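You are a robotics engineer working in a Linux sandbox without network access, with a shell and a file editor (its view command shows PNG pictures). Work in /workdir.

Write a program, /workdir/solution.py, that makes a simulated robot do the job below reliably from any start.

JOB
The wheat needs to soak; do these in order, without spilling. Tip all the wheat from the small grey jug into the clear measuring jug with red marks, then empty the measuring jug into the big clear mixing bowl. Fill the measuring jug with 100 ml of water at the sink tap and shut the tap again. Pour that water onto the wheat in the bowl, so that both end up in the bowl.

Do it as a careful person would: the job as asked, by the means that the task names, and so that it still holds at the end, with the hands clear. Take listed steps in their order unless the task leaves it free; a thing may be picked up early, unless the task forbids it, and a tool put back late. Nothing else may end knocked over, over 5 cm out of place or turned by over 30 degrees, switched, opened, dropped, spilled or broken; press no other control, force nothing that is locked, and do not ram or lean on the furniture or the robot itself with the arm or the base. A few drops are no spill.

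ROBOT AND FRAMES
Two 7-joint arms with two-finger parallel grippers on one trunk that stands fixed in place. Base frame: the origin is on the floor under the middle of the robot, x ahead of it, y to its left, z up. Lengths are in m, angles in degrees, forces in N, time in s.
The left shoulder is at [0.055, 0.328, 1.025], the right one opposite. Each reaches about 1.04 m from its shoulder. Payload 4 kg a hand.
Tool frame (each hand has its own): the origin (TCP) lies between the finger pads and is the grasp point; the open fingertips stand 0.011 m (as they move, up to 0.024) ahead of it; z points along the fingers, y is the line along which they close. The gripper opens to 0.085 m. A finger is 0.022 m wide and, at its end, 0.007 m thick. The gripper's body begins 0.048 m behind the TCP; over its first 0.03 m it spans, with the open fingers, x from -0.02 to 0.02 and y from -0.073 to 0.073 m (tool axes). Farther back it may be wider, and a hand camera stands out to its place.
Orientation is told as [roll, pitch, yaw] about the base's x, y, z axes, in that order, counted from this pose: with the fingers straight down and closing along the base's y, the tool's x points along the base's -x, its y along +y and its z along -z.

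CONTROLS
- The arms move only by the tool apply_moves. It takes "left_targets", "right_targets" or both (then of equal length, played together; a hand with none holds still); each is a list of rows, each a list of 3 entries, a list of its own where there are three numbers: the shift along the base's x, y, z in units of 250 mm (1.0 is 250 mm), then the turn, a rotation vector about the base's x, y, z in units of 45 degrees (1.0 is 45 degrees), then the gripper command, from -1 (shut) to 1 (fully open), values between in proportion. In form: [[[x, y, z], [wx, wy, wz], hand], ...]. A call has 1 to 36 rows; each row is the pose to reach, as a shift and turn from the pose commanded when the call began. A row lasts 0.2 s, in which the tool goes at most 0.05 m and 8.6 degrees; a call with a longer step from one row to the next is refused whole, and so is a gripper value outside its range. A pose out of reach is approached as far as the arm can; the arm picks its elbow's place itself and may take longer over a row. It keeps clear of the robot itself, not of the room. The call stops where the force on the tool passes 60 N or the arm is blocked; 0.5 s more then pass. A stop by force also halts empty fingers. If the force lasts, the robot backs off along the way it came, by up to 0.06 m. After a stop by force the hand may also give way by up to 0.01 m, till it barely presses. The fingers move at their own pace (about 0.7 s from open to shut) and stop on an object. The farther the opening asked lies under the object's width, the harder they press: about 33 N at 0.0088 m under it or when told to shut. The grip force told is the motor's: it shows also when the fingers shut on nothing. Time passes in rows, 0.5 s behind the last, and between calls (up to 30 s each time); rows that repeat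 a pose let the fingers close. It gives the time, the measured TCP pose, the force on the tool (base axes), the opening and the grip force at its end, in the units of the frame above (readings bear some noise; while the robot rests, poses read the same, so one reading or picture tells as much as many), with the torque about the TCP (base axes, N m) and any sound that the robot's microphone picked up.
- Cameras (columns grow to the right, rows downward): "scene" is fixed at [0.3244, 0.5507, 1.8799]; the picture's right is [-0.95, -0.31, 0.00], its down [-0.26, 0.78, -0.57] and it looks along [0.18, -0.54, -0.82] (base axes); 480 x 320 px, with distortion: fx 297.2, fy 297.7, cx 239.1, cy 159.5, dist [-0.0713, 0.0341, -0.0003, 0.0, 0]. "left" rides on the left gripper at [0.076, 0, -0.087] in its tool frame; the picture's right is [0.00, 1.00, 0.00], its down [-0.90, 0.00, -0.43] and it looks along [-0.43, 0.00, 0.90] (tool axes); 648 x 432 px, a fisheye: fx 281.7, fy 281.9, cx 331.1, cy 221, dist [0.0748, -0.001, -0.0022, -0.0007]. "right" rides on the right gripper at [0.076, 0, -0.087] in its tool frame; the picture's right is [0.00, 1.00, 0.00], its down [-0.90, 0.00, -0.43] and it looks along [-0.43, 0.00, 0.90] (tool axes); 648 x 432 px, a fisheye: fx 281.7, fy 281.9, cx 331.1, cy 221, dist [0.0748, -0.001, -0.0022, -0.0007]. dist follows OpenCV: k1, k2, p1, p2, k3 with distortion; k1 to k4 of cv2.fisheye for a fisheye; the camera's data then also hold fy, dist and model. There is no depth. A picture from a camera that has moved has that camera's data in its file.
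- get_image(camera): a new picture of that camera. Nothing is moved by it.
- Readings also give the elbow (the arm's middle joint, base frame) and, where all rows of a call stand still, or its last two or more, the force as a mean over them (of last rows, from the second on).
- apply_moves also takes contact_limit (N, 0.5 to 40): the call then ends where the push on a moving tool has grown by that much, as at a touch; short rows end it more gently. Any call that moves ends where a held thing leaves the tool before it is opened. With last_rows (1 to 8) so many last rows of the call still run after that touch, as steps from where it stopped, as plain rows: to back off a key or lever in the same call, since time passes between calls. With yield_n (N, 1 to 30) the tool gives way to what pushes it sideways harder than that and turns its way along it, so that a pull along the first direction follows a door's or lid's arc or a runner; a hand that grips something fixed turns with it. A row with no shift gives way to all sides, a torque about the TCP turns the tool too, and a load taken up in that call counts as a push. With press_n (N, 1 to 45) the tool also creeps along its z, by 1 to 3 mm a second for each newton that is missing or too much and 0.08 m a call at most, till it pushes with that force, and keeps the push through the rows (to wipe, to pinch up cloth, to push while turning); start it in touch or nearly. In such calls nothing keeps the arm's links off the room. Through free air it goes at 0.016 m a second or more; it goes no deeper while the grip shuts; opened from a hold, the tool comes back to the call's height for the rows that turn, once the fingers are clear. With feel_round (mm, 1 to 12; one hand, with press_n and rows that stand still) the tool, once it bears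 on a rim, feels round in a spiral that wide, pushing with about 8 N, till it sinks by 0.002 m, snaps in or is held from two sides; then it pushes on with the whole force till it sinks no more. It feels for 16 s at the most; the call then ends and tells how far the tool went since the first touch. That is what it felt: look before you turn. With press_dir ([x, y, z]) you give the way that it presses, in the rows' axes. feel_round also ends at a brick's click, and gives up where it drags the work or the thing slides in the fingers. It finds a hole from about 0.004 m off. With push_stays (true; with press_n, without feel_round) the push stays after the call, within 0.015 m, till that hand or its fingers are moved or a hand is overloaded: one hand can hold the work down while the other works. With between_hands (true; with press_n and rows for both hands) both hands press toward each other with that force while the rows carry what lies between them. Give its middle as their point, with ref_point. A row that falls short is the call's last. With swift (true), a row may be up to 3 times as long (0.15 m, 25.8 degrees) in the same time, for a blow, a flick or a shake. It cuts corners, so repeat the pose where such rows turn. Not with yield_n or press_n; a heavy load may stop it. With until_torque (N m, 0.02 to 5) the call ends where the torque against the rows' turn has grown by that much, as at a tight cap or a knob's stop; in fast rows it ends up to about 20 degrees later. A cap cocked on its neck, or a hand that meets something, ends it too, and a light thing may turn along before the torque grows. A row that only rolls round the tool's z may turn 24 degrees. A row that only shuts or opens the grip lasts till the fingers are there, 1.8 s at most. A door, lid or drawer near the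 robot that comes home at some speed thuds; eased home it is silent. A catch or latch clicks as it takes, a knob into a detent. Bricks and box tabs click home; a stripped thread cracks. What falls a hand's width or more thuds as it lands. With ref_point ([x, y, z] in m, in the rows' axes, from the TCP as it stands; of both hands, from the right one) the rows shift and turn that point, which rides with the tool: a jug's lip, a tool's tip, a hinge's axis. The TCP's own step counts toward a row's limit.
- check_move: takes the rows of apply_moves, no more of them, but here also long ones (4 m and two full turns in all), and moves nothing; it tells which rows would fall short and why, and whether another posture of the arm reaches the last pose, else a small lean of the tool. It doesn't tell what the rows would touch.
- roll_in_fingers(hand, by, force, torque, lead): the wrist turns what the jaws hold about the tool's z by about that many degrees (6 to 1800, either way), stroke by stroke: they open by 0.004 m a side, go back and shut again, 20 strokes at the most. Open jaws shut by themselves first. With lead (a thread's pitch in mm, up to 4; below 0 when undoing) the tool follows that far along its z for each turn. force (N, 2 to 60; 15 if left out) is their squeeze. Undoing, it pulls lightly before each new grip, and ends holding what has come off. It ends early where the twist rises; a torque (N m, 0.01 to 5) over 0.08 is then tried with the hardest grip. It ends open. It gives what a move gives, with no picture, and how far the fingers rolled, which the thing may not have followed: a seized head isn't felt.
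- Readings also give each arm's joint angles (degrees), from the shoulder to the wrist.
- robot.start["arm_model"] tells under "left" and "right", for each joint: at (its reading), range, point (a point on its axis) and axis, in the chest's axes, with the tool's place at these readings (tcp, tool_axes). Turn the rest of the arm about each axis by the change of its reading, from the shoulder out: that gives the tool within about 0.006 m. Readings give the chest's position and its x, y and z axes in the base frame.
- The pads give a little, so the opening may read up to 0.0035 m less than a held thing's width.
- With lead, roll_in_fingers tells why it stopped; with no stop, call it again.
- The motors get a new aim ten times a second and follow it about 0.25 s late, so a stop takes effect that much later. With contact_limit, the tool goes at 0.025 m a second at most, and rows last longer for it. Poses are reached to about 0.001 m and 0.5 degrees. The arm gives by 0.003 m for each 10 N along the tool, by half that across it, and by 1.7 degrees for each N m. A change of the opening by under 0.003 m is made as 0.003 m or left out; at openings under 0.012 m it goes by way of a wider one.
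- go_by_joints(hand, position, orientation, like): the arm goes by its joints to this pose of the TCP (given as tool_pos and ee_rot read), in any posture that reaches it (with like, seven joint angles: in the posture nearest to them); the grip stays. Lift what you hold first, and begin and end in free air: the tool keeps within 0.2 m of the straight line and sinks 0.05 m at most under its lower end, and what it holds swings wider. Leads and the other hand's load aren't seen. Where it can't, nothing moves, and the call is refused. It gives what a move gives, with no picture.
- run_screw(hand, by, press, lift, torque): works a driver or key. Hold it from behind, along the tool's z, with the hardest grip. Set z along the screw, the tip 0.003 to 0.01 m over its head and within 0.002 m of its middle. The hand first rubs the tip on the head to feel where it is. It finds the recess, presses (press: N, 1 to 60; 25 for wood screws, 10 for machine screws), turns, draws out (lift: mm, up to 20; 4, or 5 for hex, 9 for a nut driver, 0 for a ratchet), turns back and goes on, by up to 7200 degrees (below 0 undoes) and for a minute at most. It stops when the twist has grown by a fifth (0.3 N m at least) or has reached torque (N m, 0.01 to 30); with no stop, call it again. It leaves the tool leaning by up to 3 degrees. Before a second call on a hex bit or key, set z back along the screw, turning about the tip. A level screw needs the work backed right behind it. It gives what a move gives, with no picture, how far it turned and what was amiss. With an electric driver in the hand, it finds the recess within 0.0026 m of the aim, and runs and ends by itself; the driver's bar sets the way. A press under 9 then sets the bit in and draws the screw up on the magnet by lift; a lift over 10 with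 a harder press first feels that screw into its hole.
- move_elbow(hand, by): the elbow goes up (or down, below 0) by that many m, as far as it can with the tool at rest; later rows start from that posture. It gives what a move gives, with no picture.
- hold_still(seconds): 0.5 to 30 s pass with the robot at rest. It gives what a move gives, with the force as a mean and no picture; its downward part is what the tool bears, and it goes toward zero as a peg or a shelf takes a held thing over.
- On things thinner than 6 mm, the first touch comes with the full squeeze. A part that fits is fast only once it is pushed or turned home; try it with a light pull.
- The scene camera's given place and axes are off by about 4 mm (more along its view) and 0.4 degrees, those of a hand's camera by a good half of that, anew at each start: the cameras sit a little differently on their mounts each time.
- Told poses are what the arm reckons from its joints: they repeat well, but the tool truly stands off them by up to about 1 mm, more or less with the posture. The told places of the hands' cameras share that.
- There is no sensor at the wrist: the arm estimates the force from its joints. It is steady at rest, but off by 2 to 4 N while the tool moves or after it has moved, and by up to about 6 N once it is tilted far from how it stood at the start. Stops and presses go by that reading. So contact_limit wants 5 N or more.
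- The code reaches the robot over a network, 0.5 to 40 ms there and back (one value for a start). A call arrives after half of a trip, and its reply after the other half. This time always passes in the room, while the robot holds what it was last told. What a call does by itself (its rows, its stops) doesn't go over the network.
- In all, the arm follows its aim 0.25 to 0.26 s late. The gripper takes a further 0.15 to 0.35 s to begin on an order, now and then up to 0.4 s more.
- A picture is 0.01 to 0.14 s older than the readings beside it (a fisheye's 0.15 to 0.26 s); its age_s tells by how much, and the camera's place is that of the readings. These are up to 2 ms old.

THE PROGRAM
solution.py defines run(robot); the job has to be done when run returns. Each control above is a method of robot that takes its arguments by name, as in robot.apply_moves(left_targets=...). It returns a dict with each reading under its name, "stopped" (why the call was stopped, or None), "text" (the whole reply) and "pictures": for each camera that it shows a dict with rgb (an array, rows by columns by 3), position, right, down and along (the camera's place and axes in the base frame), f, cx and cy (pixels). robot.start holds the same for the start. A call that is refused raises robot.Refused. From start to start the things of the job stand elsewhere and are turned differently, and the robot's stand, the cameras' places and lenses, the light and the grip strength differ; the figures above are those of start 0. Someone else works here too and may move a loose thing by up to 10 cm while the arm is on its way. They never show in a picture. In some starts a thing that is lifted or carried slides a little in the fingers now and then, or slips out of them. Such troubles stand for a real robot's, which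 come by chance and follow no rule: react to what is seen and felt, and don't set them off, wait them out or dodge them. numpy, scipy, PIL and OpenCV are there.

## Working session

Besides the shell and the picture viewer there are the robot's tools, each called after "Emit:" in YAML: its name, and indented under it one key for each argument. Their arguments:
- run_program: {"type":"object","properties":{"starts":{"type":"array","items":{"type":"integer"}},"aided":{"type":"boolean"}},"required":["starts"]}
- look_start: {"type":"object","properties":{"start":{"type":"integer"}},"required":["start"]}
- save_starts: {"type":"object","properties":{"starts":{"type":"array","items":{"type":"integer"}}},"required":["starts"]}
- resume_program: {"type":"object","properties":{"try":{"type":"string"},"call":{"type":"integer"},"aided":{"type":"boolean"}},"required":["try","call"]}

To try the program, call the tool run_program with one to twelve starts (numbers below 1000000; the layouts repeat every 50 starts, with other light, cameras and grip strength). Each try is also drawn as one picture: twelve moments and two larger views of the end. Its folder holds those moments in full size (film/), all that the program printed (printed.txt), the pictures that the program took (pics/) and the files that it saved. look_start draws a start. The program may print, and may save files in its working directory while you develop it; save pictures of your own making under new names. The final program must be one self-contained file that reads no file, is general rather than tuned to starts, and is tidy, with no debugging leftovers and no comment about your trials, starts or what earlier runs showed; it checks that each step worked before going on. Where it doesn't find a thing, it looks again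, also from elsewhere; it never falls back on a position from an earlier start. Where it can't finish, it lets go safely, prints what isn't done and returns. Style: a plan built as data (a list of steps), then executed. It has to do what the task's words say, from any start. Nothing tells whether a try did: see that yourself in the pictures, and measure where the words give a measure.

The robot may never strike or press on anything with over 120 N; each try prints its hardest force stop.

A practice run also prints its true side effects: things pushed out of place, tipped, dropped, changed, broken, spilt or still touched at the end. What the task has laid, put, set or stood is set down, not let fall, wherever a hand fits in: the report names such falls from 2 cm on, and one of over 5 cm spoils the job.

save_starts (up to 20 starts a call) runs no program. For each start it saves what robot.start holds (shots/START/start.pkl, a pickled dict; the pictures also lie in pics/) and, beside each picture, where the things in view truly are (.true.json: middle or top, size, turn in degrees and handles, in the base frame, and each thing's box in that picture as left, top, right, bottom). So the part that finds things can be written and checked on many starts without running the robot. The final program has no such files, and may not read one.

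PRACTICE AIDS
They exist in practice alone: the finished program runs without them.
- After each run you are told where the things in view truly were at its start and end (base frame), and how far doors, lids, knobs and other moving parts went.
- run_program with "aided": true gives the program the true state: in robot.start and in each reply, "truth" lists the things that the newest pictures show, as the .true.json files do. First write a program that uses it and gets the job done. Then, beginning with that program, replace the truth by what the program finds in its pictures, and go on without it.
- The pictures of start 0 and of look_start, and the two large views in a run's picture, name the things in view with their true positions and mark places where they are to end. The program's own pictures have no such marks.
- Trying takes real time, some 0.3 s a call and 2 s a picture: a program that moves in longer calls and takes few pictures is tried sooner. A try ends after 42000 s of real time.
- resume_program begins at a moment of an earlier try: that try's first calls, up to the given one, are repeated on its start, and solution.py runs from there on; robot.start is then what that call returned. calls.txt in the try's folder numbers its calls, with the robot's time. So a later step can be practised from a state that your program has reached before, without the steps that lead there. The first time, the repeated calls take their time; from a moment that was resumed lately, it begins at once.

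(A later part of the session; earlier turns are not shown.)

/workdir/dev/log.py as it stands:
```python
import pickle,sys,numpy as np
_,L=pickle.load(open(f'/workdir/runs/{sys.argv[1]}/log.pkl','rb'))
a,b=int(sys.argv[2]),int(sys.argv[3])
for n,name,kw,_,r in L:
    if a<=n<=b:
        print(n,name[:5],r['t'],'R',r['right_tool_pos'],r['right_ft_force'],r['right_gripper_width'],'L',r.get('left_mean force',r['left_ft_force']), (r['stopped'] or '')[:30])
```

```bash
cd /workdir; python dev/log.py 018_start4 119 152 | cut -c1-130; python dev/log.py 018_start28 151 184 | cut -c1-130
```

```text
119 go_by 292.8 R [0.6837, -0.0047, 1.2266] [-3.2, -1.9, 0.3] 0.0314 L [-4.2, 0.4, -1.4] 
120 go_by 296.6 R [0.7183, 0.1694, 1.0518] [-3.8, -1.3, 1.5] 0.0314 L [-4.0, 0.3, -1.3] 
121 apply 301.3 R [0.811, 0.2065, 1.053] [-3.9, -1.8, 1.4] 0.0314 L [-3.8, 0.7, -1.1] 
122 apply 303.4 R [0.811, 0.2064, 1.055] [-2.8, -1.1, 3.8] 0.009 L [-3.94, 0.69, -1.0] 
123 apply 304.4 R [0.8127, 0.2069, 1.0603] [-5.6, -3.3, 1.7] 0.009 L [-3.9, 0.6, -0.9] 
124 hold_ 305.4 R [0.8127, 0.2069, 1.0603] [-6.0, -3.5, 1.4] 0.009 L [-3.92, 0.71, -1.09] 
126 hold_ 306.4 R [0.8127, 0.2069, 1.0603] [-5.8, -3.5, 1.5] 0.009 L [-3.93, 0.69, -1.13] 
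127 hold_ 307.4 R [0.8127, 0.2069, 1.0603] [-6.1, -3.6, 1.2] 0.009 L [-3.94, 0.7, -1.19] 
128 hold_ 308.4 R [0.8127, 0.2069, 1.0603] [-5.5, -3.3, 1.4] 0.009 L [-3.95, 0.7, -1.23] 
129 hold_ 309.4 R [0.8127, 0.2069, 1.0603] [-5.9, -3.3, 1.0] 0.009 L [-3.95, 0.7, -1.29] 
130 hold_ 310.4 R [0.8127, 0.2069, 1.0603] [-5.9, -3.3, 1.0] 0.009 L [-3.96, 0.72, -1.33] 
132 hold_ 311.5 R [0.8127, 0.2069, 1.0603] [-6.1, -3.6, 1.0] 0.009 L [-3.97, 0.69, -1.4] 
133 hold_ 312.5 R [0.8127, 0.2069, 1.0603] [-5.4, -3.2, 1.3] 0.009 L [-3.99, 0.69, -1.49] 
134 hold_ 313.5 R [0.8128, 0.2069, 1.0603] [-5.9, -3.3, 1.1] 0.009 L [-4.01, 0.72, -1.53] 
135 hold_ 314.5 R [0.8128, 0.2069, 1.0603] [-5.9, -3.5, 1.0] 0.009 L [-4.05, 0.7, -1.58] 
136 hold_ 315.5 R [0.8128, 0.2069, 1.0603] [-5.3, -3.2, 1.3] 0.009 L [-4.04, 0.69, -1.64] 
137 hold_ 316.6 R [0.8128, 0.2069, 1.0603] [-5.4, -3.2, 1.3] 0.009 L [-4.04, 0.68, -1.7] 
139 hold_ 317.6 R [0.8128, 0.207, 1.0603] [-5.8, -3.2, 1.1] 0.009 L [-4.01, 0.68, -1.77] 
140 hold_ 318.6 R [0.8128, 0.207, 1.0603] [-6.0, -3.6, 1.1] 0.009 L [-4.02, 0.67, -1.81] 
141 hold_ 319.6 R [0.8128, 0.207, 1.0603] [-5.6, -3.3, 1.2] 0.009 L [-4.01, 0.67, -1.87] 
142 apply 321.7 R [0.8111, 0.2068, 1.0549] [-4.7, -2.1, 5.6] 0.0093 L [-4.0, 0.6, -2.0] 
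143 apply 322.6 R [0.8112, 0.2068, 1.0549] [-3.9, -1.2, 6.2] 0.0093 L [-4.0, 0.6, -2.0] 
144 apply 323.6 R [0.8111, 0.2068, 1.0549] [-4.3, -1.4, 4.8] 0.0093 L [-4.1, 0.6, -2.2] 
145 apply 325.5 R [0.8109, 0.207, 1.0534] [-3.3, -2.8, 1.0] 0.0301 L [-4.09, 0.59, -2.09] 
146 hold_ 326.5 R [0.8109, 0.2069, 1.0535] [-3.4, -2.9, 0.9] 0.0301 L [-4.08, 0.61, -2.1] 
147 hold_ 327.5 R [0.8109, 0.2069, 1.0534] [-3.3, -2.8, 1.0] 0.0301 L [-4.09, 0.58, -2.09] 
148 hold_ 328.5 R [0.8109, 0.2069, 1.0534] [-3.4, -2.9, 1.0] 0.0301 L [-4.11, 0.57, -2.08] 
149 hold_ 329.5 R [0.8109, 0.2069, 1.0534] [-3.4, -2.9, 0.9] 0.0301 L [-4.11, 0.56, -2.11] 
150 hold_ 330.5 R [0.8109, 0.2069, 1.0534] [-3.3, -2.8, 0.9] 0.0301 L [-4.13, 0.57, -2.1] 
151 apply 332.8 R [0.7185, 0.1693, 1.0518] [-3.8, -1.9, 1.5] 0.0301 L [-4.2, 0.4, -1.7] 
152 go_by 336.9 R [0.6813, -0.0004, 1.2275] [-2.6, -1.8, -0.4] 0.0301 L [-4.1, -0.1, -2.4] 
151 go_by 359.3 R [0.7582, -0.05, 1.1708] [1.3, -2.1, 2.9] 0.0286 L [1.0, -2.4, 1.4] 
152 go_by 361.8 R [0.7208, 0.0705, 1.0517] [1.3, -1.1, 2.8] 0.0286 L [1.2, -3.5, 0.7] 
153 apply 366.3 R [0.8139, 0.1072, 1.0536] [0.8, -1.6, 1.9] 0.0286 L [1.1, -3.6, 0.8] 
154 apply 368.4 R [0.8139, 0.1076, 1.0548] [0.6, -1.2, 4.5] 0.0088 L [1.16, -3.46, 0.71] 
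155 apply 370.2 R [0.8155, 0.1076, 1.0595] [-0.8, -2.5, 1.3] 0.0088 L [1.3, -3.5, 0.9] 
156 hold_ 371.2 R [0.8155, 0.1076, 1.0596] [-0.8, -2.5, 0.4] 0.0088 L [1.32, -3.58, 0.79] 
158 hold_ 372.3 R [0.8155, 0.1076, 1.0596] [-0.8, -2.3, -0.1] 0.0088 L [1.31, -3.58, 0.73] 
159 hold_ 373.3 R [0.8155, 0.1076, 1.0597] [-0.8, -2.3, -0.2] 0.0088 L [1.3, -3.58, 0.72] 
160 hold_ 374.3 R [0.8155, 0.1076, 1.0598] [-0.8, -2.5, -0.5] 0.0088 L [1.29, -3.56, 0.74] 
161 hold_ 375.3 R [0.8156, 0.1076, 1.0598] [-1.0, -2.4, -0.7] 0.0088 L [1.27, -3.55, 0.7] 
162 hold_ 376.3 R [0.8156, 0.1076, 1.0599] [-1.1, -2.4, -0.6] 0.0088 L [1.28, -3.54, 0.67] 
164 hold_ 377.3 R [0.8156, 0.1076, 1.0599] [-0.9, -2.2, -0.6] 0.0088 L [1.31, -3.56, 0.61] 
165 hold_ 378.4 R [0.8156, 0.1076, 1.06] [-0.9, -2.4, -0.3] 0.0088 L [1.32, -3.55, 0.54] 
166 hold_ 379.4 R [0.8156, 0.1076, 1.06] [-0.9, -2.3, -0.3] 0.0088 L [1.33, -3.55, 0.47] 
167 hold_ 380.4 R [0.8156, 0.1076, 1.06] [-0.7, -2.4, -0.1] 0.0088 L [1.35, -3.57, 0.41] 
168 hold_ 381.4 R [0.8157, 0.1076, 1.06] [-0.8, -2.4, 0.0] 0.0088 L [1.37, -3.56, 0.37] 
169 hold_ 382.4 R [0.8156, 0.1076, 1.0604] [-0.8, -2.5, 0.1] 0.0088 L [1.35, -3.57, 0.31] 
171 hold_ 383.4 R [0.8156, 0.1076, 1.0604] [-0.6, -2.3, 0.1] 0.0088 L [1.33, -3.57, 0.27] 
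172 hold_ 384.4 R [0.8156, 0.1076, 1.0604] [-0.7, -2.4, 0.2] 0.0088 L [1.33, -3.57, 0.23] 
173 hold_ 385.5 R [0.8156, 0.1076, 1.0604] [-0.5, -2.4, 0.2] 0.0088 L [1.3, -3.58, 0.17] 
174 hold_ 386.5 R [0.8156, 0.1076, 1.0604] [-0.7, -2.3, 0.2] 0.0088 L [1.31, -3.6, 0.12] 
175 apply 388.0 R [0.8137, 0.1075, 1.0546] [2.0, -2.2, 3.6] 0.0092 L [1.6, -3.6, 0.4] 
176 apply 388.9 R [0.8137, 0.1075, 1.0546] [2.7, -2.3, 4.8] 0.0092 L [1.7, -3.7, 0.4] 
177 apply 389.8 R [0.8137, 0.1076, 1.0547] [2.1, -2.6, 3.5] 0.0088 L [1.6, -3.7, 0.5] 
178 apply 392.7 R [0.8132, 0.108, 1.0537] [0.9, -0.9, 1.2] 0.0296 L [1.6, -3.66, 0.4] 
179 hold_ 393.7 R [0.8132, 0.108, 1.0537] [0.7, -1.0, 1.1] 0.0296 L [1.61, -3.69, 0.39] 
180 hold_ 394.7 R [0.8132, 0.108, 1.0537] [0.7, -1.1, 1.1] 0.0296 L [1.61, -3.71, 0.41] 
181 hold_ 395.7 R [0.8132, 0.108, 1.0537] [0.8, -0.8, 1.2] 0.0296 L [1.58, -3.7, 0.4] 
182 hold_ 396.7 R [0.8132, 0.108, 1.0537] [0.8, -0.9, 1.2] 0.0296 L [1.6, -3.72, 0.37] 
183 hold_ 397.7 R [0.8132, 0.108, 1.0537] [0.8, -1.0, 1.2] 0.0296 L [1.6, -3.69, 0.41] 
184 apply 400.0 R [0.7207, 0.0704, 1.0521] [0.8, -2.1, 2.5] 0.0296 L [1.8, -3.8, 0.7] 
```

```bash
cd /workdir; ls; ls dev; wc -l dev/p*.py dev/harness.py; ls runs | tail -20; uptime; free -m
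```

```text
dev
pics
runs
shots
solution.py
start0
am4.py
base.py
build.sh
calib.py
cam.py
data.py
dbg.py
drift.py
evalh.py
evalv.py
exp.sh
exp_common.py
exp_floor.py
exp_pinch.py
exp_pour.py
exp_tap.py
explore.py
fake.py
harness.py
held.py
kin.py
log.py
mkexp.py
mont.py
old_arm.txt
old_job.txt
p1_geometry.py
p2_room.py
p3_arm.py
p4_things.py
p5_vision.py
p6_job.py
scale.py
show.py
sol.py
stations.py
tools_truth.py
  111 dev/p1_geometry.py
   58 dev/p2_room.py
  240 dev/p3_arm.py
   81 dev/p4_things.py
  258 dev/p5_vision.py
  513 dev/p6_job.py
   84 dev/harness.py
 1345 total
013_start11
013_start2
014_start0
014_start1
014_start19
014_start25
014_start30
014_start6
015_start6
016_start0
016_start1
016_start30
016_start6
017_start19
018_start0
018_start12
018_start28
018_start30
018_start4
018_start6
 04:57:00 up  2:23,  0 users,  load average: 0.01, 0.03, 0.00
               total        used        free      shared  buff/cache   available
Mem:            3984         317        3691          13         196        3667
Swap:              0           0           0
```

```bash
cd /workdir; cat dev/p6_job.py
```

```text
# ---------------------------------------------------------------- the job

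WATER_ML = 100.0
HOVER = 0.19  # height over the counter at which the fingers clear both jugs
LOOKOUTS = {  # kitchen frame: where the hands look down on the counter from
    'left': [(-0.06, 0.24, 1.27)],
    'right': [(-0.06, -0.28, 1.27), (-0.02, -0.12, 1.25), (-0.02, -0.40, 1.25), (-0.10, -0.20, 1.22)]}


def approach(hook):
    """The poses by which the fingers come to a jug's handle."""
    return [shifted(backed(hook, 0.08), 0.06 * Z), backed(hook, 0.055), hook]


class Gauge:
    """The flow into the jug in a hand, from the growth of its weight while both arms rest."""

    def __init__(self, arm):
        self.arm, self.times, self.forces = arm, [], []

    def read(self, count=1):
        for _ in range(count):
            self.arm.take_reply(self.arm.robot.hold_still(seconds=0.5), self.arm.aim)
            self.times.append(self.arm.readings['t'])
            self.forces.append(self.arm.read('mean force'))

    @property
    def flow(self):
        """Millilitres a second. The force reading jumps now and then, so each stretch is fitted at its own level."""
        if len(self.times) < 3:
            return 0.0
        times, forces = np.array(self.times) - self.times[0], np.array(self.forces)
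        grams = (forces[0, 2] - forces[:, 2]) / 0.00981
        rates = np.diff(grams) / np.diff(times)
        jumps = (np.linalg.norm(np.diff(forces[:, :2], axis=0), axis=1) > 0.1) | (np.abs(rates - np.median(rates)) > 5)
        if jumps.all():
            return 0.0
        stretch = np.append(0, np.cumsum(jumps))
        return max(0.0, np.linalg.lstsq(np.column_stack([times, stretch[:, None] == np.unique(stretch)]), grams, rcond=None)[0][0])


class Cook:
    """What is known of the kitchen, and the things that can be done in it."""

    def __init__(self, robot):
        self.robot, self.readings = robot, dict(robot.start)
        self.arms = {side: Arm(robot, side, self.readings) for side in ('right', 'left')}
        self.right, self.left = self.arms.values()
        self.corner = self.bowl = None
        self.floor = None    # how brown the bowl's floor looked last
        self.stands = {}     # poses of the jugs that stand on the counter
        self.unsure = set()  # those of them that have to be searched for
        self.water = 0.0     # millilitres in the measuring jug

    def kitchen(self, point):
        return np.add(point, [*self.corner, 0])

    def station(self, jug):
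        return standing(*(self.corner + jug.station[:2]), jug.station[2])

    def obstacles(self, arm, without=None):
        other = self.left if arm is self.right else self.right
        centres, radii = other.chain.balls(other.joints[None], other.load)
        balls = [np.column_stack([centres[0], radii])]
        balls += [jug.balls(at) for jug, at in self.stands.items() if jug is not without]
        bowl = self.corner + BOWL_PLACE if self.bowl is None else self.bowl
        return Obstacles(self.corner, [(*bowl, BOWL_RADIUS, COUNTER, BOWL_RIM)], np.vstack(balls))

    def go(self, arm, poses):
        """Bring a hand to the one of some poses that suits its arm best."""
        arm.begin([[T, T] for T in poses], self.obstacles(arm))

    def withdraw(self, arm, lookout=0):
        """Bring a free hand to a place high over the counter's front."""
        spot = self.kitchen(LOOKOUTS[arm.side][lookout])
        if np.linalg.norm(arm.aim[:3, 3] - spot) > 0.015:
            self.go(arm, [pose(spot, pointing(heading, 50)) for heading in (0, -10, 10)])

    # ------------------------------------------------------------ looking

    def search(self, name, find):
        """What the free hands' cameras show of a thing, from as many lookouts as it takes."""
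        views = []
        if not self.left.jug:
            self.withdraw(self.left)
            views.append(self.left.look())
        for lookout in range(len(LOOKOUTS['right'])):
            try:
                self.withdraw(self.right, lookout)
            except NoWay:
                continue
            views.append(self.right.look())
            found = find(views)
            if found is not None:
                return found
        raise Trouble(f'the {name} is not to be seen in its place on the counter')

    def find_sink(self):
        views, corner = [], None
        for height in (1.21, 1.27, 1.33):
            views += [arm.look() for arm in self.arms.values()]
            corner = find_corner(views, (0.5, -0.04), 0.25)
            for arm in self.arms.values():
                arm.follow(shifted(arm.aim, (height - arm.aim[2, 3]) * Z))
            if corner is not None:
                self.corner = corner
                self.withdraw(self.right)
                self.corner = self.search('sink', lambda views: find_corner(views, corner, 0.04))
                return
        raise Trouble('the sink is not to be seen')

    def see_bowl(self):
        near = self.corner + BOWL_PLACE if self.bowl is None else self.bowl
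        self.bowl = self.search('bowl', lambda views: find_bowl(views, near))

    def bowl_floor(self):
        return brownness(self.right.look(), np.append(self.bowl, BOWL_FLOOR), 0.055)

    def locate(self, jug):
        self.unsure.add(jug)
        self.stands[jug] = self.search(jug.name, lambda views: find_jug(jug, views, self.corner))
        self.unsure.discard(jug)

    def confirm(self, arm, jug):
        """Whether a hand's camera shows a jug standing about where it should."""
        found = confirm_jug(jug, arm.look(), self.stands[jug])
        if found is not None:
            self.stands[jug] = found
        return found is not None

    def find_things(self):
        self.see_bowl()
        self.floor = self.bowl_floor()
        for jug in (MEASURING, GREY):
            self.locate(jug)

    # ------------------------------------------------------------ taking and putting down

    def close_in(self, arm, jug, stages):
        """Go by poses in a jug's frame to the last of them, looking on the way; tells whether that went well."""
        for stage in stages[:-1]:
            arm.follow(self.stands[jug] @ stage, step=0.02)
            if not self.confirm(arm, jug):
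                return False
        arm.follow(self.stands[jug] @ stages[-2])
        return arm.feel(self.stands[jug] @ stages[-1])

    def grip(self, arm, jug, stages, widths):
        """Close in on a jug and grip it. Where that fails, back out and search for it anew."""
        opening = arm.opening
        try:
            if self.close_in(arm, jug, stages):
                arm.set_opening(0.0)
                if widths[0] < arm.width < widths[1]:
                    arm.jug, arm.hold, arm.gripped = jug, stages[-1], arm.width
                    del self.stands[jug]
                    return True
        finally:
            if not arm.jug:
                arm.set_opening(opening)
                arm.retrace([self.stands[jug] @ stage for stage in stages])
        self.locate(jug)
        return False

    def let_go(self, arm, opening):
        at = arm.carried
        self.stands[arm.jug], arm.jug = standing(*at[:2, 3], yaw_of(at)), None
        arm.set_opening(opening)

    def lower(self, arm):
        """Lower the held jug till the counter bears it."""
        down = shifted(arm.aim, (COUNTER - arm.carried[2, 3]) * Z)
        if arm.aim[2, 3] > down[2, 3] + 0.03:
            arm.follow(shifted(down, 0.025 * Z), step=0.02)
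        arm.feel(shifted(down, -0.015 * Z), step=0.0025)

    def lift(self, arm, foot):
        """Raise the held jug till its foot is at a height."""
        if foot > arm.carried[2, 3] + 0.002:
            arm.follow(shifted(arm.aim, (foot - arm.carried[2, 3]) * Z), step=0.02)

    def room(self, arm, jug, poses):
        """For some poses of a jug: how clear of all else it stands there, and of the counter's edges."""
        balls = np.array([jug.balls(shifted(T, 0.015 * Z)) for T in poses])
        free = (self.obstacles(arm, jug).distance(balls[..., :3]) - balls[..., 3]).min(1)
        x, y = (np.array(poses)[:, :2, 3] - self.corner).T
        return np.min([free, x + 0.06, y + 0.45, 0.02 - y], axis=0)

    def slides(self, jug, goal):
        """Clear ways over the counter from where a jug stands to a pose: the short way round, and maybe the long one."""
        start, share = self.stands[jug], np.linspace(0, 1, 13)
        early, late = np.minimum(2 * share, 1), np.maximum(2 * share - 1, 0)
        least = min(0.01, self.room(self.right, jug, [start])[0] - 0.001)
        by, ways = wrap(yaw_of(goal) - yaw_of(start)), []
        for turn in [by] + [by - 360 * np.sign(by)] * int(abs(by) > 110):
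            for bulge, (moved, turned_by) in product((0, 0.05, -0.05, 0.1, -0.1), ((share, share), (early, late), (late, early))):
                spots = start[:2, 3] + np.outer(moved, goal[:2, 3] - start[:2, 3]) + np.outer(np.sin(np.pi * moved), (bulge, 0))
                way = [standing(*spot, yaw_of(start) + turn * t) for spot, t in zip(spots, turned_by)]
                if self.room(self.right, jug, way).min() > least:
                    ways.append(way)
                    break
        return ways

    def shift(self, jug, goal):
        """Take a jug from above with the right hand and stand it at another pose."""
        arm, start, ways = self.right, self.stands[jug], self.slides(jug, goal)
        plans = [([backed(hold, (hold[2, 3] - z) / hold[2, 2]) for z in (HOVER, jug.height + 0.03)] + [hold],
                  [shifted(T @ hold, 0.015 * Z) for T in way]) for hold in jug.from_above for way in ways]
        paths = [[start @ stage for stage in stages] + way + [goal @ stages[0]] for stages, way in plans]
        arm.set_opening(jug.opening)
        stages, way = plans[arm.begin(paths, self.obstacles(arm), self.obstacles(arm, jug))]
        if not self.grip(arm, jug, stages, jug.widths):
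            return
        try:
            arm.follow(shifted(arm.aim, 0.015 * Z), step=0.01)
            arm.follow(*way[1:], step=0.02)
        finally:
            if arm.jug:
                self.lower(arm)
                self.let_go(arm, jug.opening)
                arm.follow(*[self.stands[jug] @ stage for stage in stages[1::-1]], step=0.02)
        if not self.confirm(arm, jug):
            self.locate(jug)

    def moves(self, astray):
        """Where to stand which jug next: at its station, else turned half the way, else the other one aside."""
        for jug in astray:
            yield jug, self.station(jug)
        for jug in astray:
            at, goal = self.stands[jug], self.station(jug)
            if gap(at, goal)[1] > 40:
                half = between(at, goal, 0.5)
                yield from ((jug, pose(T[:3, 3], half[:3, :3])) for T in (goal, half, at))
        for (jug, at), (_, other) in permutations(self.stands.items(), 2):
            away = unit(at[:3, 3] - other[:3, 3])
            yield from ((jug, shifted(at, 0.09 * spin(Z, turn) @ away)) for turn in (0, 45, -45, 90, -90))

    def arrange(self):
        """Stand the free jugs at their stations, where their handles can be taken."""
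        for _ in range(10):
            offs = {jug: gap(at, self.station(jug)) for jug, at in self.stands.items()}
            astray = [jug for jug, (distance, turn) in offs.items() if distance > 0.02 or turn > 14]
            if not astray:
                return
            if not self.left.jug:
                self.withdraw(self.left)
            first_way(lambda move: self.shift(*move), self.moves(astray), f'there is no way to turn the {astray[0].name}')
        raise Trouble('the jugs do not stay where they are put')

    def take(self, jug):
        """Take a jug by its handle, with the hand that pours with it."""
        arm = self.arms[jug.hand]
        for height in HOOK_HEIGHTS:
            if arm.jug:
                return
            self.arrange()
            if arm is self.left:
                self.withdraw(self.right)
            stages = approach(shifted(jug.hook, height * Z))
            path = [self.stands[jug] @ stage for stage in stages + [shifted(jug.hook, 0.19 * Z)]]
            arm.set_opening(HOOK_OPENING)
            arm.begin([path + [T @ jug.hook for T in self.pours(jug, 140)[0]]], self.obstacles(arm), self.obstacles(arm, jug))
            if self.grip(arm, jug, stages, HOOK_WIDTHS):
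                arm.see_hold()
                distance, turn = gap(arm.hold, stages[-1])
                if distance > 0.014 or turn > 12:
                    self.unhook(arm)
        if not arm.jug:
            raise Trouble(f'the {arm.side} hand does not get hold of the {jug.name}')

    def carry(self, arm, paths, point):
        """Bring the held jug to the head of one of some paths for it, above all a point of it; gives the hand's path."""
        def set_out(hold):
            ways = [[T @ hold for T in path] for path in paths]
            return ways[arm.begin(ways, self.obstacles(arm))]

        for _ in range(3):
            way = first_way(set_out, arm.holds(np.array(point)), f'there is no clear way to carry the {arm.jug.name}')
            if not arm.see_hold():
                break
        return way

    def unhook(self, arm):
        """Take the fingers out of a standing jug's handle, clear of its arms, and see that it stays behind."""
        jug, middle = arm.jug, COUNTER + arm.jug.hook[2, 3]
        hooks = [shifted(arm.aim, (middle + height - arm.aim[2, 3]) * Z) for height in HOOK_HEIGHTS]
        self.let_go(arm, HOOK_OPENING)
        for above, before, hook in map(approach, hooks):
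            arm.follow(hook, step=0.008)
            arm.follow(before, step=0.008)
            stands = self.confirm(arm, jug)
            if stands or find_hold(jug, arm.look(), arm.at) is None:
                break
        arm.follow(above, step=0.02)
        if not stands:
            self.locate(jug)

    def put_back(self, jug):
        """Stand a jug that is held by its handle at its station, or else near that."""
        arm = self.arms[jug.hand]
        if abs(arm.carried[2, 3] - COUNTER) > 0.02:
            self.lift(arm, COUNTER + 0.17)
            spots = [shifted(self.station(jug), aside * Y) for aside in (0, 0.05, -0.05, 0.1, -0.1)]
            hooks = [at @ jug.hook for at, room in zip(spots, self.room(arm, jug, spots)) if room > 0.01]
            first_way(lambda hook: arm.begin([[shifted(hook, 0.17 * Z)] + approach(hook)[::-1]], self.obstacles(arm)),
                      hooks, f'there is no room for the {jug.name}')
            arm.see_hold()
            self.lower(arm)
        self.unhook(arm)

    def tidy(self):
        """Put down what the hands hold, take them away, and search for what has slipped from them."""
        if self.corner is None:
            return
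        for arm in self.arms.values():
            if arm.jug:
                self.put_back(arm.jug)
            if arm.lost:
                (jug, at), arm.lost = arm.lost, None
                self.stands[jug] = standing(*at[:2, 3], yaw_of(at))
                self.unsure.add(jug)
                arm.set_opening(HOOK_OPENING)
                arm.follow(*approach(arm.aim)[1::-1], step=0.015)
        for arm in self.arms.values():
            self.withdraw(arm)
        for jug in list(self.unsure):
            self.locate(jug)

    # ------------------------------------------------------------ pouring

    def mouth(self, jug):
        """Middle and radius of the rim that a jug is emptied into."""
        if jug is MEASURING:
            return np.append(self.bowl, BOWL_RIM), BOWL_RADIUS
        return place(self.left.carried, MEASURING.height * Z), MEASURING.radius

    def pours(self, jug, most):
        """A jug's paths for tipping by so many degrees."""
        return [pouring(jug, *self.mouth(jug), heading, np.linspace(0, most, 16)) for heading in jug.headings]

    def pour(self, jug, most):
        """Tip a jug, let it run empty and right it again."""
        arm = self.arms[jug.hand]
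        self.lift(arm, self.mouth(jug)[0][2] + 0.03)
        for _ in range(3):
            aimed_at = self.mouth(jug)[0]
            path = self.carry(arm, self.pours(jug, most), (-jug.lip, 0, jug.height))
            if jug is MEASURING:
                self.see_bowl()
            if np.linalg.norm(self.mouth(jug)[0] - aimed_at) < 0.015:
                break
        steep = round(60 / most * len(path))
        try:
            arm.follow(*path[:steep])
            arm.follow(*path[steep:], angle=2.5)
            arm.play([path[-1]] * 6)
        finally:
            if arm.jug:
                arm.retrace(path)

    def tip_wheat(self):
        self.pour(GREY, 150)
        self.put_back(GREY)

    def grey_is_empty(self):
        at = self.stands[GREY]
        self.go(self.right, [pose(place(at, HOVER * Z) - 0.04 * bearing(heading), pointing(heading, 65)) for heading in (0, 30, -30)])
        floor = brownness(self.right.look(), place(at, 0.006 * Z), 0.02)
        self.withdraw(self.right)
        if np.mean(floor > 0.35) > 0.2:
            raise Trouble('wheat is left in the grey jug')

    def look_into_bowl(self):
        spot = np.append(self.bowl + (-0.19, -0.08), BOWL_RIM + 0.01)
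        self.go(self.right, [pose(spot, pointing(heading, 45)) for heading in (20, 35)])
        floor = self.bowl_floor()
        self.withdraw(self.right)
        return floor

    def wheat_is_in_bowl(self):
        floor = self.look_into_bowl()
        if np.percentile(floor, 90) < np.percentile(self.floor, 90) + 0.1:
            raise Trouble('no wheat is to be seen in the bowl')
        self.floor = floor

    def water_is_in_bowl(self):
        if np.abs(self.look_into_bowl() - self.floor).mean() < 0.03:
            raise Trouble('no water is to be seen on the wheat')

    # ------------------------------------------------------------ the tap

    def draw_water(self):
        """Hold the measuring jug under the spout while the right hand works the tap."""
        spots = [OUTLET * (1, 1, 0) + offset for offset in ((-0.13, 0.033, 1.0), (-0.13, 0.033, 0.85), (-0.005, 0.005, 0.85))]
        self.lift(self.left, COUNTER + 0.17)
        path = self.carry(self.left, [[pose(self.kitchen(spot), spin(Z, yaw)) for spot in spots] for yaw in (65, 72, 80)],
                          MEASURING.height * Z)
        try:
            self.left.follow(path[1], step=0.02)
            self.left.follow(path[2], step=0.015)
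            self.work_tap(self.right)
        finally:
            self.left.retrace(path)

    def lever(self, pinch, degrees):
        return turned(pinch, self.kitchen(LEVER_PIVOT), Y, degrees)

    def work_tap(self, arm):
        """Pinch the tap's lever, let the water run, shut it, and see that it is shut."""
        pinches = [backed(pose(self.kitchen(LEVER_END), pointing(heading, 0, 90)), 0.002) for heading in (15, 22)]
        paths = [[backed(self.lever(T, -1), 0.10), self.lever(T, -1)] for T in pinches]
        arm.set_opening(0.03)
        index = arm.begin(paths, self.obstacles(arm))
        try:
            if not arm.feel(paths[index][1]):
                raise Trouble("the fingers do not get round the tap's lever")
            arm.set_opening(0.0)
            if not 0.006 < arm.width < 0.013:
                raise Trouble("the fingers did not get hold of the tap's lever")
            shut = arm.at[2, 3]
            try:
                if self.water < WATER_ML - 3:
                    self.run_tap(arm, pinches[index])
            finally:
                self.shut_tap(arm, pinches[index], shut)
            gauge = Gauge(self.left)
            gauge.read(5)
            if gauge.flow > 2.5:
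                raise Trouble('the tap still runs')
        finally:
            arm.set_opening(0.03)
            arm.retrace(paths[index])
            self.withdraw(arm)

    def run_tap(self, arm, pinch):
        """Raise the lever till a thin stream runs, and lower it when flow and time make up the measure."""
        for degrees in np.arange(3.5, 10, 1.5):
            gauge, opened, before = Gauge(self.left), self.readings['t'], self.water
            arm.play([self.lever(pinch, degrees)] * 2)
            gauge.read(5)
            while True:
                gauge.read()
                flow = gauge.flow
                self.water = before + flow * (self.readings['t'] - opened)
                if flow < 2.5:
                    break
                rows = max(0, round((WATER_ML - self.water) / flow / ROW_TIME))
                if rows < 7:
                    self.water += rows * ROW_TIME * flow
                    arm.play([arm.aim] * rows + [self.lever(pinch, -2)] * 2)
                    return
        raise Trouble('no water runs into the jug')

    def shut_tap(self, arm, pinch, height):
        """Press the lever down till it is as low as it was, and open the fingers."""
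        for degrees in (-2.5, -4, -6):
            arm.play([self.lever(pinch, degrees)] * 2)
            if arm.at[2, 3] < height + 0.0004:
                break
        arm.play([self.lever(pinch, -1)] * 2)
        arm.set_opening(0.03)

    # ------------------------------------------------------------ steps

    def carry_out(self, step):
        """Do a step and check it, trying afresh after trouble; tells whether it is done."""
        for attempt in range(3):
            try:
                if attempt:
                    self.tidy()
                for jug in step.holding:
                    self.take(jug)
                step.action(self, *step.arguments)
                if step.check:
                    step.check(self)
                return True
            except (Trouble, self.robot.Refused) as trouble:
                print(f'trouble ({step.what}): {trouble}')
        return False


@dataclass(frozen=True)
class Step:
    what: str
    action: Callable
    arguments: tuple = ()
    holding: tuple = ()     # the jugs that have to be in the hands for it
    check: Callable = None  # where the action does not check itself


CLEAR_UP = Step('put the jugs down and take the hands away', Cook.tidy)
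PLAN = [
    Step('find the sink', Cook.find_sink),
    Step('find the bowl and the jugs', Cook.find_things),
    Step('stand the jugs ready', Cook.arrange),
    Step('tip the wheat into the measuring jug', Cook.tip_wheat, (), (MEASURING, GREY), Cook.grey_is_empty),
    Step('empty the measuring jug into the bowl', Cook.pour, (MEASURING, 140), (MEASURING,), Cook.wheat_is_in_bowl),
    Step('draw the water and shut the tap', Cook.draw_water, (), (MEASURING,)),
    Step('pour the water onto the wheat', Cook.pour, (MEASURING, 125), (MEASURING,), Cook.water_is_in_bowl),
    CLEAR_UP,
]


def run(robot):
    cook = Cook(robot)
    for index, step in enumerate(PLAN):
        if not cook.carry_out(step):
            cleared = cook.carry_out(CLEAR_UP)
            print('not done:', '; '.join(rest.what for rest in PLAN[index:] if not (cleared and rest is CLEAR_UP)))
            return
        print('done:', step.what)
```

```bash
cd /workdir; cat dev/p3_arm.py dev/harness.py dev/build.sh dev/exp.sh
```

```text
# ---------------------------------------------------------------- the arms

HAND_BALLS = np.array([  # tool frame: x, y, z, radius
    (0, 0.025, -0.005, 0.016), (0, -0.025, -0.005, 0.016),
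    (0, 0.048, -0.06, 0.027), (0, -0.048, -0.06, 0.027),
    (-0.009, 0, -0.10, 0.046), (0, 0, -0.15, 0.045), (0, 0, -0.20, 0.045), (0, 0, -0.255, 0.048),
    (0.08, 0, -0.095, 0.022), (0.058, 0.025, -0.15, 0.03), (0.058, -0.025, -0.15, 0.03)])
LINK_RADIUS = 0.06
OPEN = 0.085
ROW_TIME = 0.2


class Chain:
    """Kinematics of one arm, for many postures at once; angles in radians."""

    def __init__(self, model, chest):
        self.zero, self.limits = np.radians(model['at']), np.radians(model['range'])
        self.points, self.axes = np.array(model['point']) + chest, unit(model['axis'])
        self.tool = pose(np.array(model['tcp']) + chest, np.array(model['tool_axes']).T)
        self.cross = np.array([np.cross(np.eye(3), a) for a in self.axes])

    def forward(self, q):
        T = np.tile(np.eye(4), (len(q), 1, 1))
        points, axes = np.zeros((2, len(q), 7, 3))
        for j, K in enumerate(self.cross):
            R = T[:, :3, :3]
            points[:, j], axes[:, j] = R @ self.points[j] + T[:, :3, 3], R @ self.axes[j]
            d = (q[:, j] - self.zero[j])[:, None, None]
            T[:, :3, :3] = R @ (np.eye(3) + np.sin(d) * K + (1 - np.cos(d)) * (K @ K))
            T[:, :3, 3] = points[:, j] - T[:, :3, :3] @ self.points[j]
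        return T @ self.tool, points, axes

    def solve(self, q, goal, rounds):
        """Least-motion steps toward a tool pose; gives the postures and what they miss by."""
        for done in range(rounds + 1):
            T, points, axes = self.forward(q)
            turn = Rotation.from_matrix(goal[:3, :3] @ T[:, :3, :3].transpose(0, 2, 1)).as_rotvec()
            error = np.concatenate([goal[:3, 3] - T[:, :3, 3], 0.3 * turn], 1)
            if done == rounds or np.abs(error).max() < 3e-4:
                return q, np.linalg.norm(error, axis=1)
            J = np.concatenate([np.cross(axes, T[:, None, :3, 3] - points), 0.3 * axes], 2)
            step = (J @ np.linalg.solve(J.transpose(0, 2, 1) @ J + 4e-4 * np.eye(6), error[..., None]))[..., 0]
            step /= np.maximum(1, np.abs(step).max(1, keepdims=True) / 0.4)
            q = np.clip(q + step, self.limits[:, 0], self.limits[:, 1])

    def postures(self, goal):
        """Distinct postures, with the elbow up, that put the tool at a pose."""
        q = np.random.default_rng(0).uniform(*self.limits.T, (160, 7)) * [0.35, 0.2, 0.25, 0.9, 0.8, 0.8, 0.8] + 0.4 * np.eye(7)[1]
        q, miss = self.solve(q, goal, 30)
        q = q[(miss < 1e-3) & (np.abs(q[:, 0]) < 1.7) & (q[:, 1] > -0.5) & (np.abs(q[:, 2]) < 1.3)]
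        return q[np.unique(np.round(q / 0.3), axis=0, return_index=True)[1]]

    def balls(self, q, extra=()):
        """Centres and radii of balls that cover the arm from its upper half to the fingers."""
        T, points, _ = self.forward(q)
        shoulder, elbow, wrist = points[:, 1], points[:, 3], points[:, 5]
        links = [shoulder + s * (elbow - shoulder) for s in (0.5, 0.75, 1)]
        links += [elbow + s * (wrist - elbow) for s in (0.25, 0.5, 0.75, 1)]
        carried = np.vstack([HAND_BALLS, np.reshape(extra, (-1, 4))])
        hand = carried[:, :3] @ T[:, :3, :3].transpose(0, 2, 1) + T[:, None, :3, 3]
        return np.concatenate([np.stack(links, 1), hand], 1), np.append([LINK_RADIUS] * len(links), carried[:, 3])

    def room(self, q, obstacles, extra=()):
        """Least clearance of each posture; the links have to keep more than the hand."""
        centres, radii = self.balls(q, extra)
        free = obstacles.distance(centres) - radii
        free[:, :7] -= 0.02
        own = np.linalg.norm(centres[:, 6:, :2] - self.points[0, :2], axis=-1) - 0.06
        own = np.hypot(np.maximum(own, 0), np.maximum(centres[:, 6:, 2] - 1.09, 0)) - radii[6:]
        return np.minimum(free.min(1), own.min(1))

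    def merit(self, q, path, obstacles):
        """How well each posture goes on along a path: clear, within the limits and without swinging."""
        slack, room = np.full((2, len(q)), np.inf)
        miss, swing = np.zeros((2, len(q)))
        for goal in [path[0]] + resample(path, 0.04, 10):
            before = q
            q, off = self.solve(q, goal, 4)
            miss, swing = np.maximum(miss, off), np.maximum(swing, np.abs(q - before).max(1))
            margin = np.minimum(q - self.limits[:, 0], self.limits[:, 1] - q) * [1, 1.5, 1, 3, 1, 3, 1]
            slack, room = np.minimum(slack, margin.min(1)), np.minimum(room, self.room(q, obstacles))
        score = np.minimum(slack, 0.6) + 10 * np.minimum(room, 0.04) - np.maximum(swing - 0.2, 0)
        return np.where((miss < 0.003) & (room > 0) & (slack > 0.04), score, -np.inf)

    def route(self, start, end, obstacles, extra=()):
        """Postures by way of which the joints go from one posture to another, keeping a load upright."""
        floor = min(0.03, self.room(np.array([start, end]), obstacles, extra).min() - 0.003)
        up = self.forward(end[None])[0][0, 2, :3]

        def clear(a, b):
            q = np.linspace(a, b, 6 + int(np.abs(b - a).max() / 0.07))
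            upright = not len(extra) or (self.forward(q)[0][:, 2, :3] @ up).min() > np.cos(np.radians(25))
            return upright and self.room(q, obstacles, extra).min() > floor

        if clear(start, end):
            return [end]
        rng = np.random.default_rng(1)
        vias = (start + end) / 2 + rng.normal(size=(600, 7)) * rng.uniform(0.1, 0.9, (600, 1))
        vias = np.clip(vias, self.limits[:, 0] + 0.1, self.limits[:, 1] - 0.1)
        vias = vias[self.room(vias, obstacles, extra) > 0.04]
        for via in sorted(vias, key=lambda v: np.linalg.norm(v - start) + np.linalg.norm(v - end)):
            if clear(start, via) and clear(via, end):
                return [via, end]
        return None


class Arm:
    """One arm with its hand, what it holds, and what was last told and read."""

    def __init__(self, robot, side, readings):
        self.robot, self.side, self.readings = robot, side, readings
        self.chain = Chain(robot.start['arm_model'][side], np.array(robot.start['chest position']))
        self.aim, self.opening = self.at, OPEN
        picture = robot.start['pictures'][side]
        self.mount = find_mount(picture, self.at)
        self.seen = readings['t'], View(picture, self.at, OPEN, self.mount)  # the camera's last view, with its time
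        self.jug = self.hold = None  # the jug in the hand, and the tool's pose in that jug's frame
        self.gripped = 0.0           # the fingers' width when they took it
        self.lost = None             # a jug that has slipped from them, with its last pose

    def read(self, name):
        return np.array(self.readings[f'{self.side}_{name}'])

    @property
    def at(self):
        turn = Rotation.from_euler('xyz', self.read('ee_rot'), degrees=True).as_matrix()
        return pose(self.read('tool_pos'), turn @ FINGERS_DOWN)

    @property
    def joints(self):
        return np.radians(self.read('joint angles'))

    @property
    def width(self):
        return float(self.read('gripper_width'))

    @property
    def carried(self):
        """The pose of the held jug."""
        return self.aim @ np.linalg.inv(self.hold)

    @property
    def load(self):
        """Balls that cover the held jug, in the tool's frame."""
        return self.jug.balls(np.linalg.inv(self.hold)) if self.jug else ()

    def take_reply(self, reply, aim):
        self.readings.update(reply)
        self.aim = self.at if reply['stopped'] else aim
        if self.jug and self.width < 0.45 * self.gripped:
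            self.lost, self.jug = (self.jug, self.carried), None
            raise Trouble(f'the {self.lost[0].name} slipped out of the {self.side} hand')
        return reply['stopped']

    def look(self):
        if self.seen[0] != self.readings['t']:
            picture = self.robot.get_image(camera=self.side)['pictures'][self.side]
            self.seen = self.readings['t'], View(picture, self.at, self.width, self.mount)
        return self.seen[1]

    def see_hold(self):
        """Measure how the jug lies in the fingers; tells whether it has slid."""
        found = find_hold(self.jug, self.look(), self.at)
        if found is None:
            return False
        (distance, turn), self.hold = gap(self.hold, found), found
        return distance > 0.005 or turn > 4

    def holds(self, point):
        """Tool poses in the held jug's frame that put a point of it right, and make up for all, half or none of its lean."""
        turns = [between(self.jug.hook, self.hold, share)[:3, :3] for share in (1, 0.5, 0)]
        return [pose(point - R @ place(np.linalg.inv(self.hold), point), R) for R in turns]

    def play(self, poses, **options):
        """One call of rows; tells why it was stopped, if it was."""
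        rows = [[((T[:3, 3] - self.aim[:3, 3]) / 0.25).tolist(),
                 (Rotation.from_matrix(T[:3, :3] @ self.aim[:3, :3].T).as_rotvec() / (np.pi / 4)).tolist(),
                 2 * self.opening / OPEN - 1] for T in poses]
        return self.take_reply(self.robot.apply_moves(**{f'{self.side}_targets': rows}, **options), poses[-1])

    def follow(self, *path, step=0.03, angle=6.0):
        """Go along a path through free air."""
        poses = resample([self.aim, *path], step, angle, ease=True)
        for part in np.array_split(poses, -(-len(poses) // 30)):
            stopped = self.play(part)
            distance, turn = gap(self.at, part[-1])
            if stopped or distance > 0.012 or turn > 4:
                raise Trouble(f'the {self.side} arm did not get where it was sent ({stopped or "fell short"})')

    def retrace(self, path):
        """Go back to the head of a path, from wherever on it the hand is."""
        poses = [path[0]] + resample(path, 0.01, 5)
        nearest = np.argmin([np.dot(gap(T, self.aim), (200, 1)) for T in poses])
        self.follow(*poses[nearest::-1], step=0.02)

    def feel(self, goal, step=0.005):
        """Go slowly to a pose or to a touch; tells whether it got there."""
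        return not self.play(resample([self.aim, goal], step, 2), contact_limit=8)

    def set_opening(self, opening):
        if opening != self.opening:
            self.opening = opening
            self.play([self.aim] * 5)

    def choices(self, paths, obstacles):
        """The paths that can be followed, each by its index with a posture to begin it in; the best first."""
        found = []
        for index, path in enumerate(paths):
            nearest, miss = self.chain.solve(self.joints[None], path[0], 30)
            q = np.vstack([self.chain.postures(path[0]), nearest[miss < 1e-3]])
            if len(q):
                score = self.chain.merit(q, path, obstacles) - 0.06 * np.linalg.norm(q - self.joints, axis=1)
                score -= 0.05 * np.abs(q[:, 0]) + 0.08 * np.abs(q[:, 2]) + 0.04 * np.abs(q[:, 4])
                found += [(s, index, posture) for s, posture in zip(score, q) if np.isfinite(s)]
        return [choice[1:] for choice in sorted(found, key=lambda choice: -choice[0])]

    def swing(self, q):
        """Go by the joints to a posture, in stretches short enough to keep to the straight way."""
        for via in np.linspace(self.joints, q, 2 + int(np.abs(q - self.joints).max() / 1.2))[1:]:
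            T = self.chain.forward(via[None])[0][0]
            angles = Rotation.from_matrix(T[:3, :3] @ FINGERS_DOWN).as_euler('xyz', degrees=True)
            stopped = self.take_reply(self.robot.go_by_joints(
                hand=self.side, position=T[:3, 3].tolist(), orientation=angles.tolist(), like=np.degrees(via).tolist()), T)
            if stopped:
                raise Trouble(f'the {self.side} arm was stopped ({stopped})')

    def begin(self, paths, obstacles, on_path=None):
        """Go to the head of the best of some paths, in a posture that suits all of it; gives its index."""
        for index, q in self.choices(paths, on_path or obstacles)[:12]:
            route = self.chain.route(self.joints, q, obstacles, self.load)
            if route is None:
                continue
            try:
                for posture in route:
                    self.swing(posture)
                return index
            except self.robot.Refused:
                continue
        raise NoWay(f'the {self.side} arm has no clear way')


# ======================= dev harness =======================
import pickle,traceback,sys,time
class Spy:
    def __init__(s,r): s.r=r; s.start=r.start; s.Refused=r.Refused; s.log=[]; s.last=dict(r.start); s.n=0; s.truth=r.start.get('truth')
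    def __getattr__(s,name):
        f=getattr(s.r,name)
        def call(**kw):
            out=f(**kw); s.n+=1
            if name=='get_image': s.truth=out.get('truth')
            else:
                keep={k:v for k,v in out.items() if k not in('pictures','truth','text')}
                s.log.append((s.n,name,kw,None,keep)); s.last.update(keep)
                extra=[l for l in out['text'].split('\n') if not l.startswith(('t:','left_','right_','chest','left joints','right joints'))]
                if extra: print(f'  [{s.n} t={out["t"]}]',' | '.join(extra)[:300])
            return out
        return call
SPY=None; VIEWS=[]; FITS=[]
_View=View
class View(_View):
    def __init__(s,picture,tool=None,opening=None,mount=(0,0,0)):
        super().__init__(picture,tool,opening,mount)
        if tool is None: return
        s.index=len(VIEWS); s.truth=SPY.truth
        who=[f.f_code.co_name for f,_ in traceback.walk_stack(None)][:5]
        ok,j=cv2.imencode('.png',picture['rgb'])
        VIEWS.append(dict(pic={k:v for k,v in picture.items() if k!='rgb'},png=j,tool=tool,opening=opening,mount=mount,truth=SPY.truth,who=who,n=SPY.n,t=SPY.last['t'],tag='scale' if 'look_into_bowl' in who else ''))
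NAMES={'grey jug':('wheat cup',0.023),'measuring jug':('measuring jug',0.0147)}
def _true(views,name):
    t=[t for v in views for t in v.truth or [] if t['name']==name]
    return t[-1] if t else None
def true_pose(jug,views):
    n,o=NAMES[jug.name]; t=_true(views,n)
    if t is None: return None
    c=np.array(t['centre'])-o*bearing(t['yaw']); return standing(c[0],c[1],t['yaw'])
def _err(A,B): return None if A is None or B is None else '%.0fmm/%.0fd'%(gap(A,B)[0]*1000,gap(A,B)[1])
LIKES=[]
_likeness=likeness
def likeness(*a):
    r=_likeness(*a); LIKES.append(round(float(r),2)); return r
def _wrap(name,report):
    f=globals()[name]
    def g(*a):
        LIKES.clear(); r=f(*a); vs=[v for x in a for v in (x if isinstance(x,list) else [x]) if isinstance(v,View)]
        FITS.append((name,[v.index for v in vs],[x.name if isinstance(x,Jug) else x for x in a if not isinstance(x,(list,View))],r,list(LIKES)))
        print('   ',name,[v.index for v in vs],'t',SPY.last['t'],'NONE' if r is None else '',report(r,vs,*a),LIKES or ''); return r
    globals()[name]=g
def _xy(r,vs,off):
    t=_true(vs,'weighing bowl'); return None if r is None else (r if t is None else ((r+off-np.array(t['centre'][:2]))*1000).round())
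_wrap('find_corner',lambda r,vs,*a:_xy(r,vs,BOWL_PLACE))
_wrap('find_bowl',lambda r,vs,*a:_xy(r,vs,(0,0)))
_wrap('find_jug',lambda r,vs,j,*a:f'{j.name} err {_err(r,true_pose(j,vs))}')
_wrap('confirm_jug',lambda r,vs,j,v,near:f'{j.name} err {_err(r,true_pose(j,vs))} prior {_err(near,true_pose(j,vs) if SPY.truth else r)}')
_wrap('find_hold',lambda r,vs,j,*a:f'{j.name} off {_err(r,j.hook)}')
_brown=brownness
def brownness(*a):
    r=_brown(*a); FITS.append(('brown',[a[0].index],a[1:],r,[])); print('    brown',a[0].index,np.percentile(r,[10,50,90]).round(2),'>.35:',round(np.mean(r>0.35),2)); return r
def _traced(cls,name):
    f=getattr(cls,name)
    def g(self,*a,**k):
        try: return f(self,*a,**k)
        finally:
            arm=self if cls is Arm else a[0]
            print(f'   {name} {arm.side} n={SPY.n} t={SPY.last["t"]} q={arm.read("joint angles").round().astype(int).tolist()} w={arm.width} z={arm.at[2,3]:.4f} F={arm.read("ft_force").tolist()}')
    setattr(cls,name,g)
for c,n in ((Arm,'begin'),(Cook,'grip'),(Cook,'lower'),(Cook,'run_tap'),(Cook,'shut_tap')): _traced(c,n)
_read=Gauge.read
def read(self,count=1):
    for _ in range(count):
        _read(self)
        if len(self.times) in (1,6,12) and SPY.truth is not None and SPY.last['right_gripper_width']<0.02:
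            t=SPY.r.get_image(camera='right').get('truth'); SPY.n+=1; a=[x.get('now') for x in t if x['name']=='kitchen tap']; print('    lever',SPY.last['t'],a); FITS.append(('lever',[],SPY.last['t'],a,[]))
    if count>1 or len(self.times)%4==0: print('    flow',len(self.times),round(self.flow,2))
Gauge.read=read
_run=run
def run(robot):
    global SPY
    np.set_printoptions(precision=3,suppress=True,linewidth=200)
    SPY=Spy(robot)
    try: _run(SPY)
    except Exception: print(traceback.format_exc())
    finally:
        pickle.dump((None,SPY.log),open('log.pkl','wb')); pickle.dump((VIEWS,FITS),open('views.pkl','wb')); print('\n'*3000)
#!/bin/sh
# build.sh final | seen
cd /workdir; cat dev/p[1-9]_*.py > /tmp/sol.py
case $1 in seen) cat dev/harness.py >> /tmp/sol.py;; esac
python -m py_compile /tmp/sol.py && cp /tmp/sol.py solution.py
#!/bin/sh
# exp.sh body.py : parts + body (defines run) + harness
cd /workdir; cat dev/p[1-9]_*.py $1 dev/harness.py > /tmp/sol.py; python -m py_compile /tmp/sol.py && cp /tmp/sol.py solution.py
```

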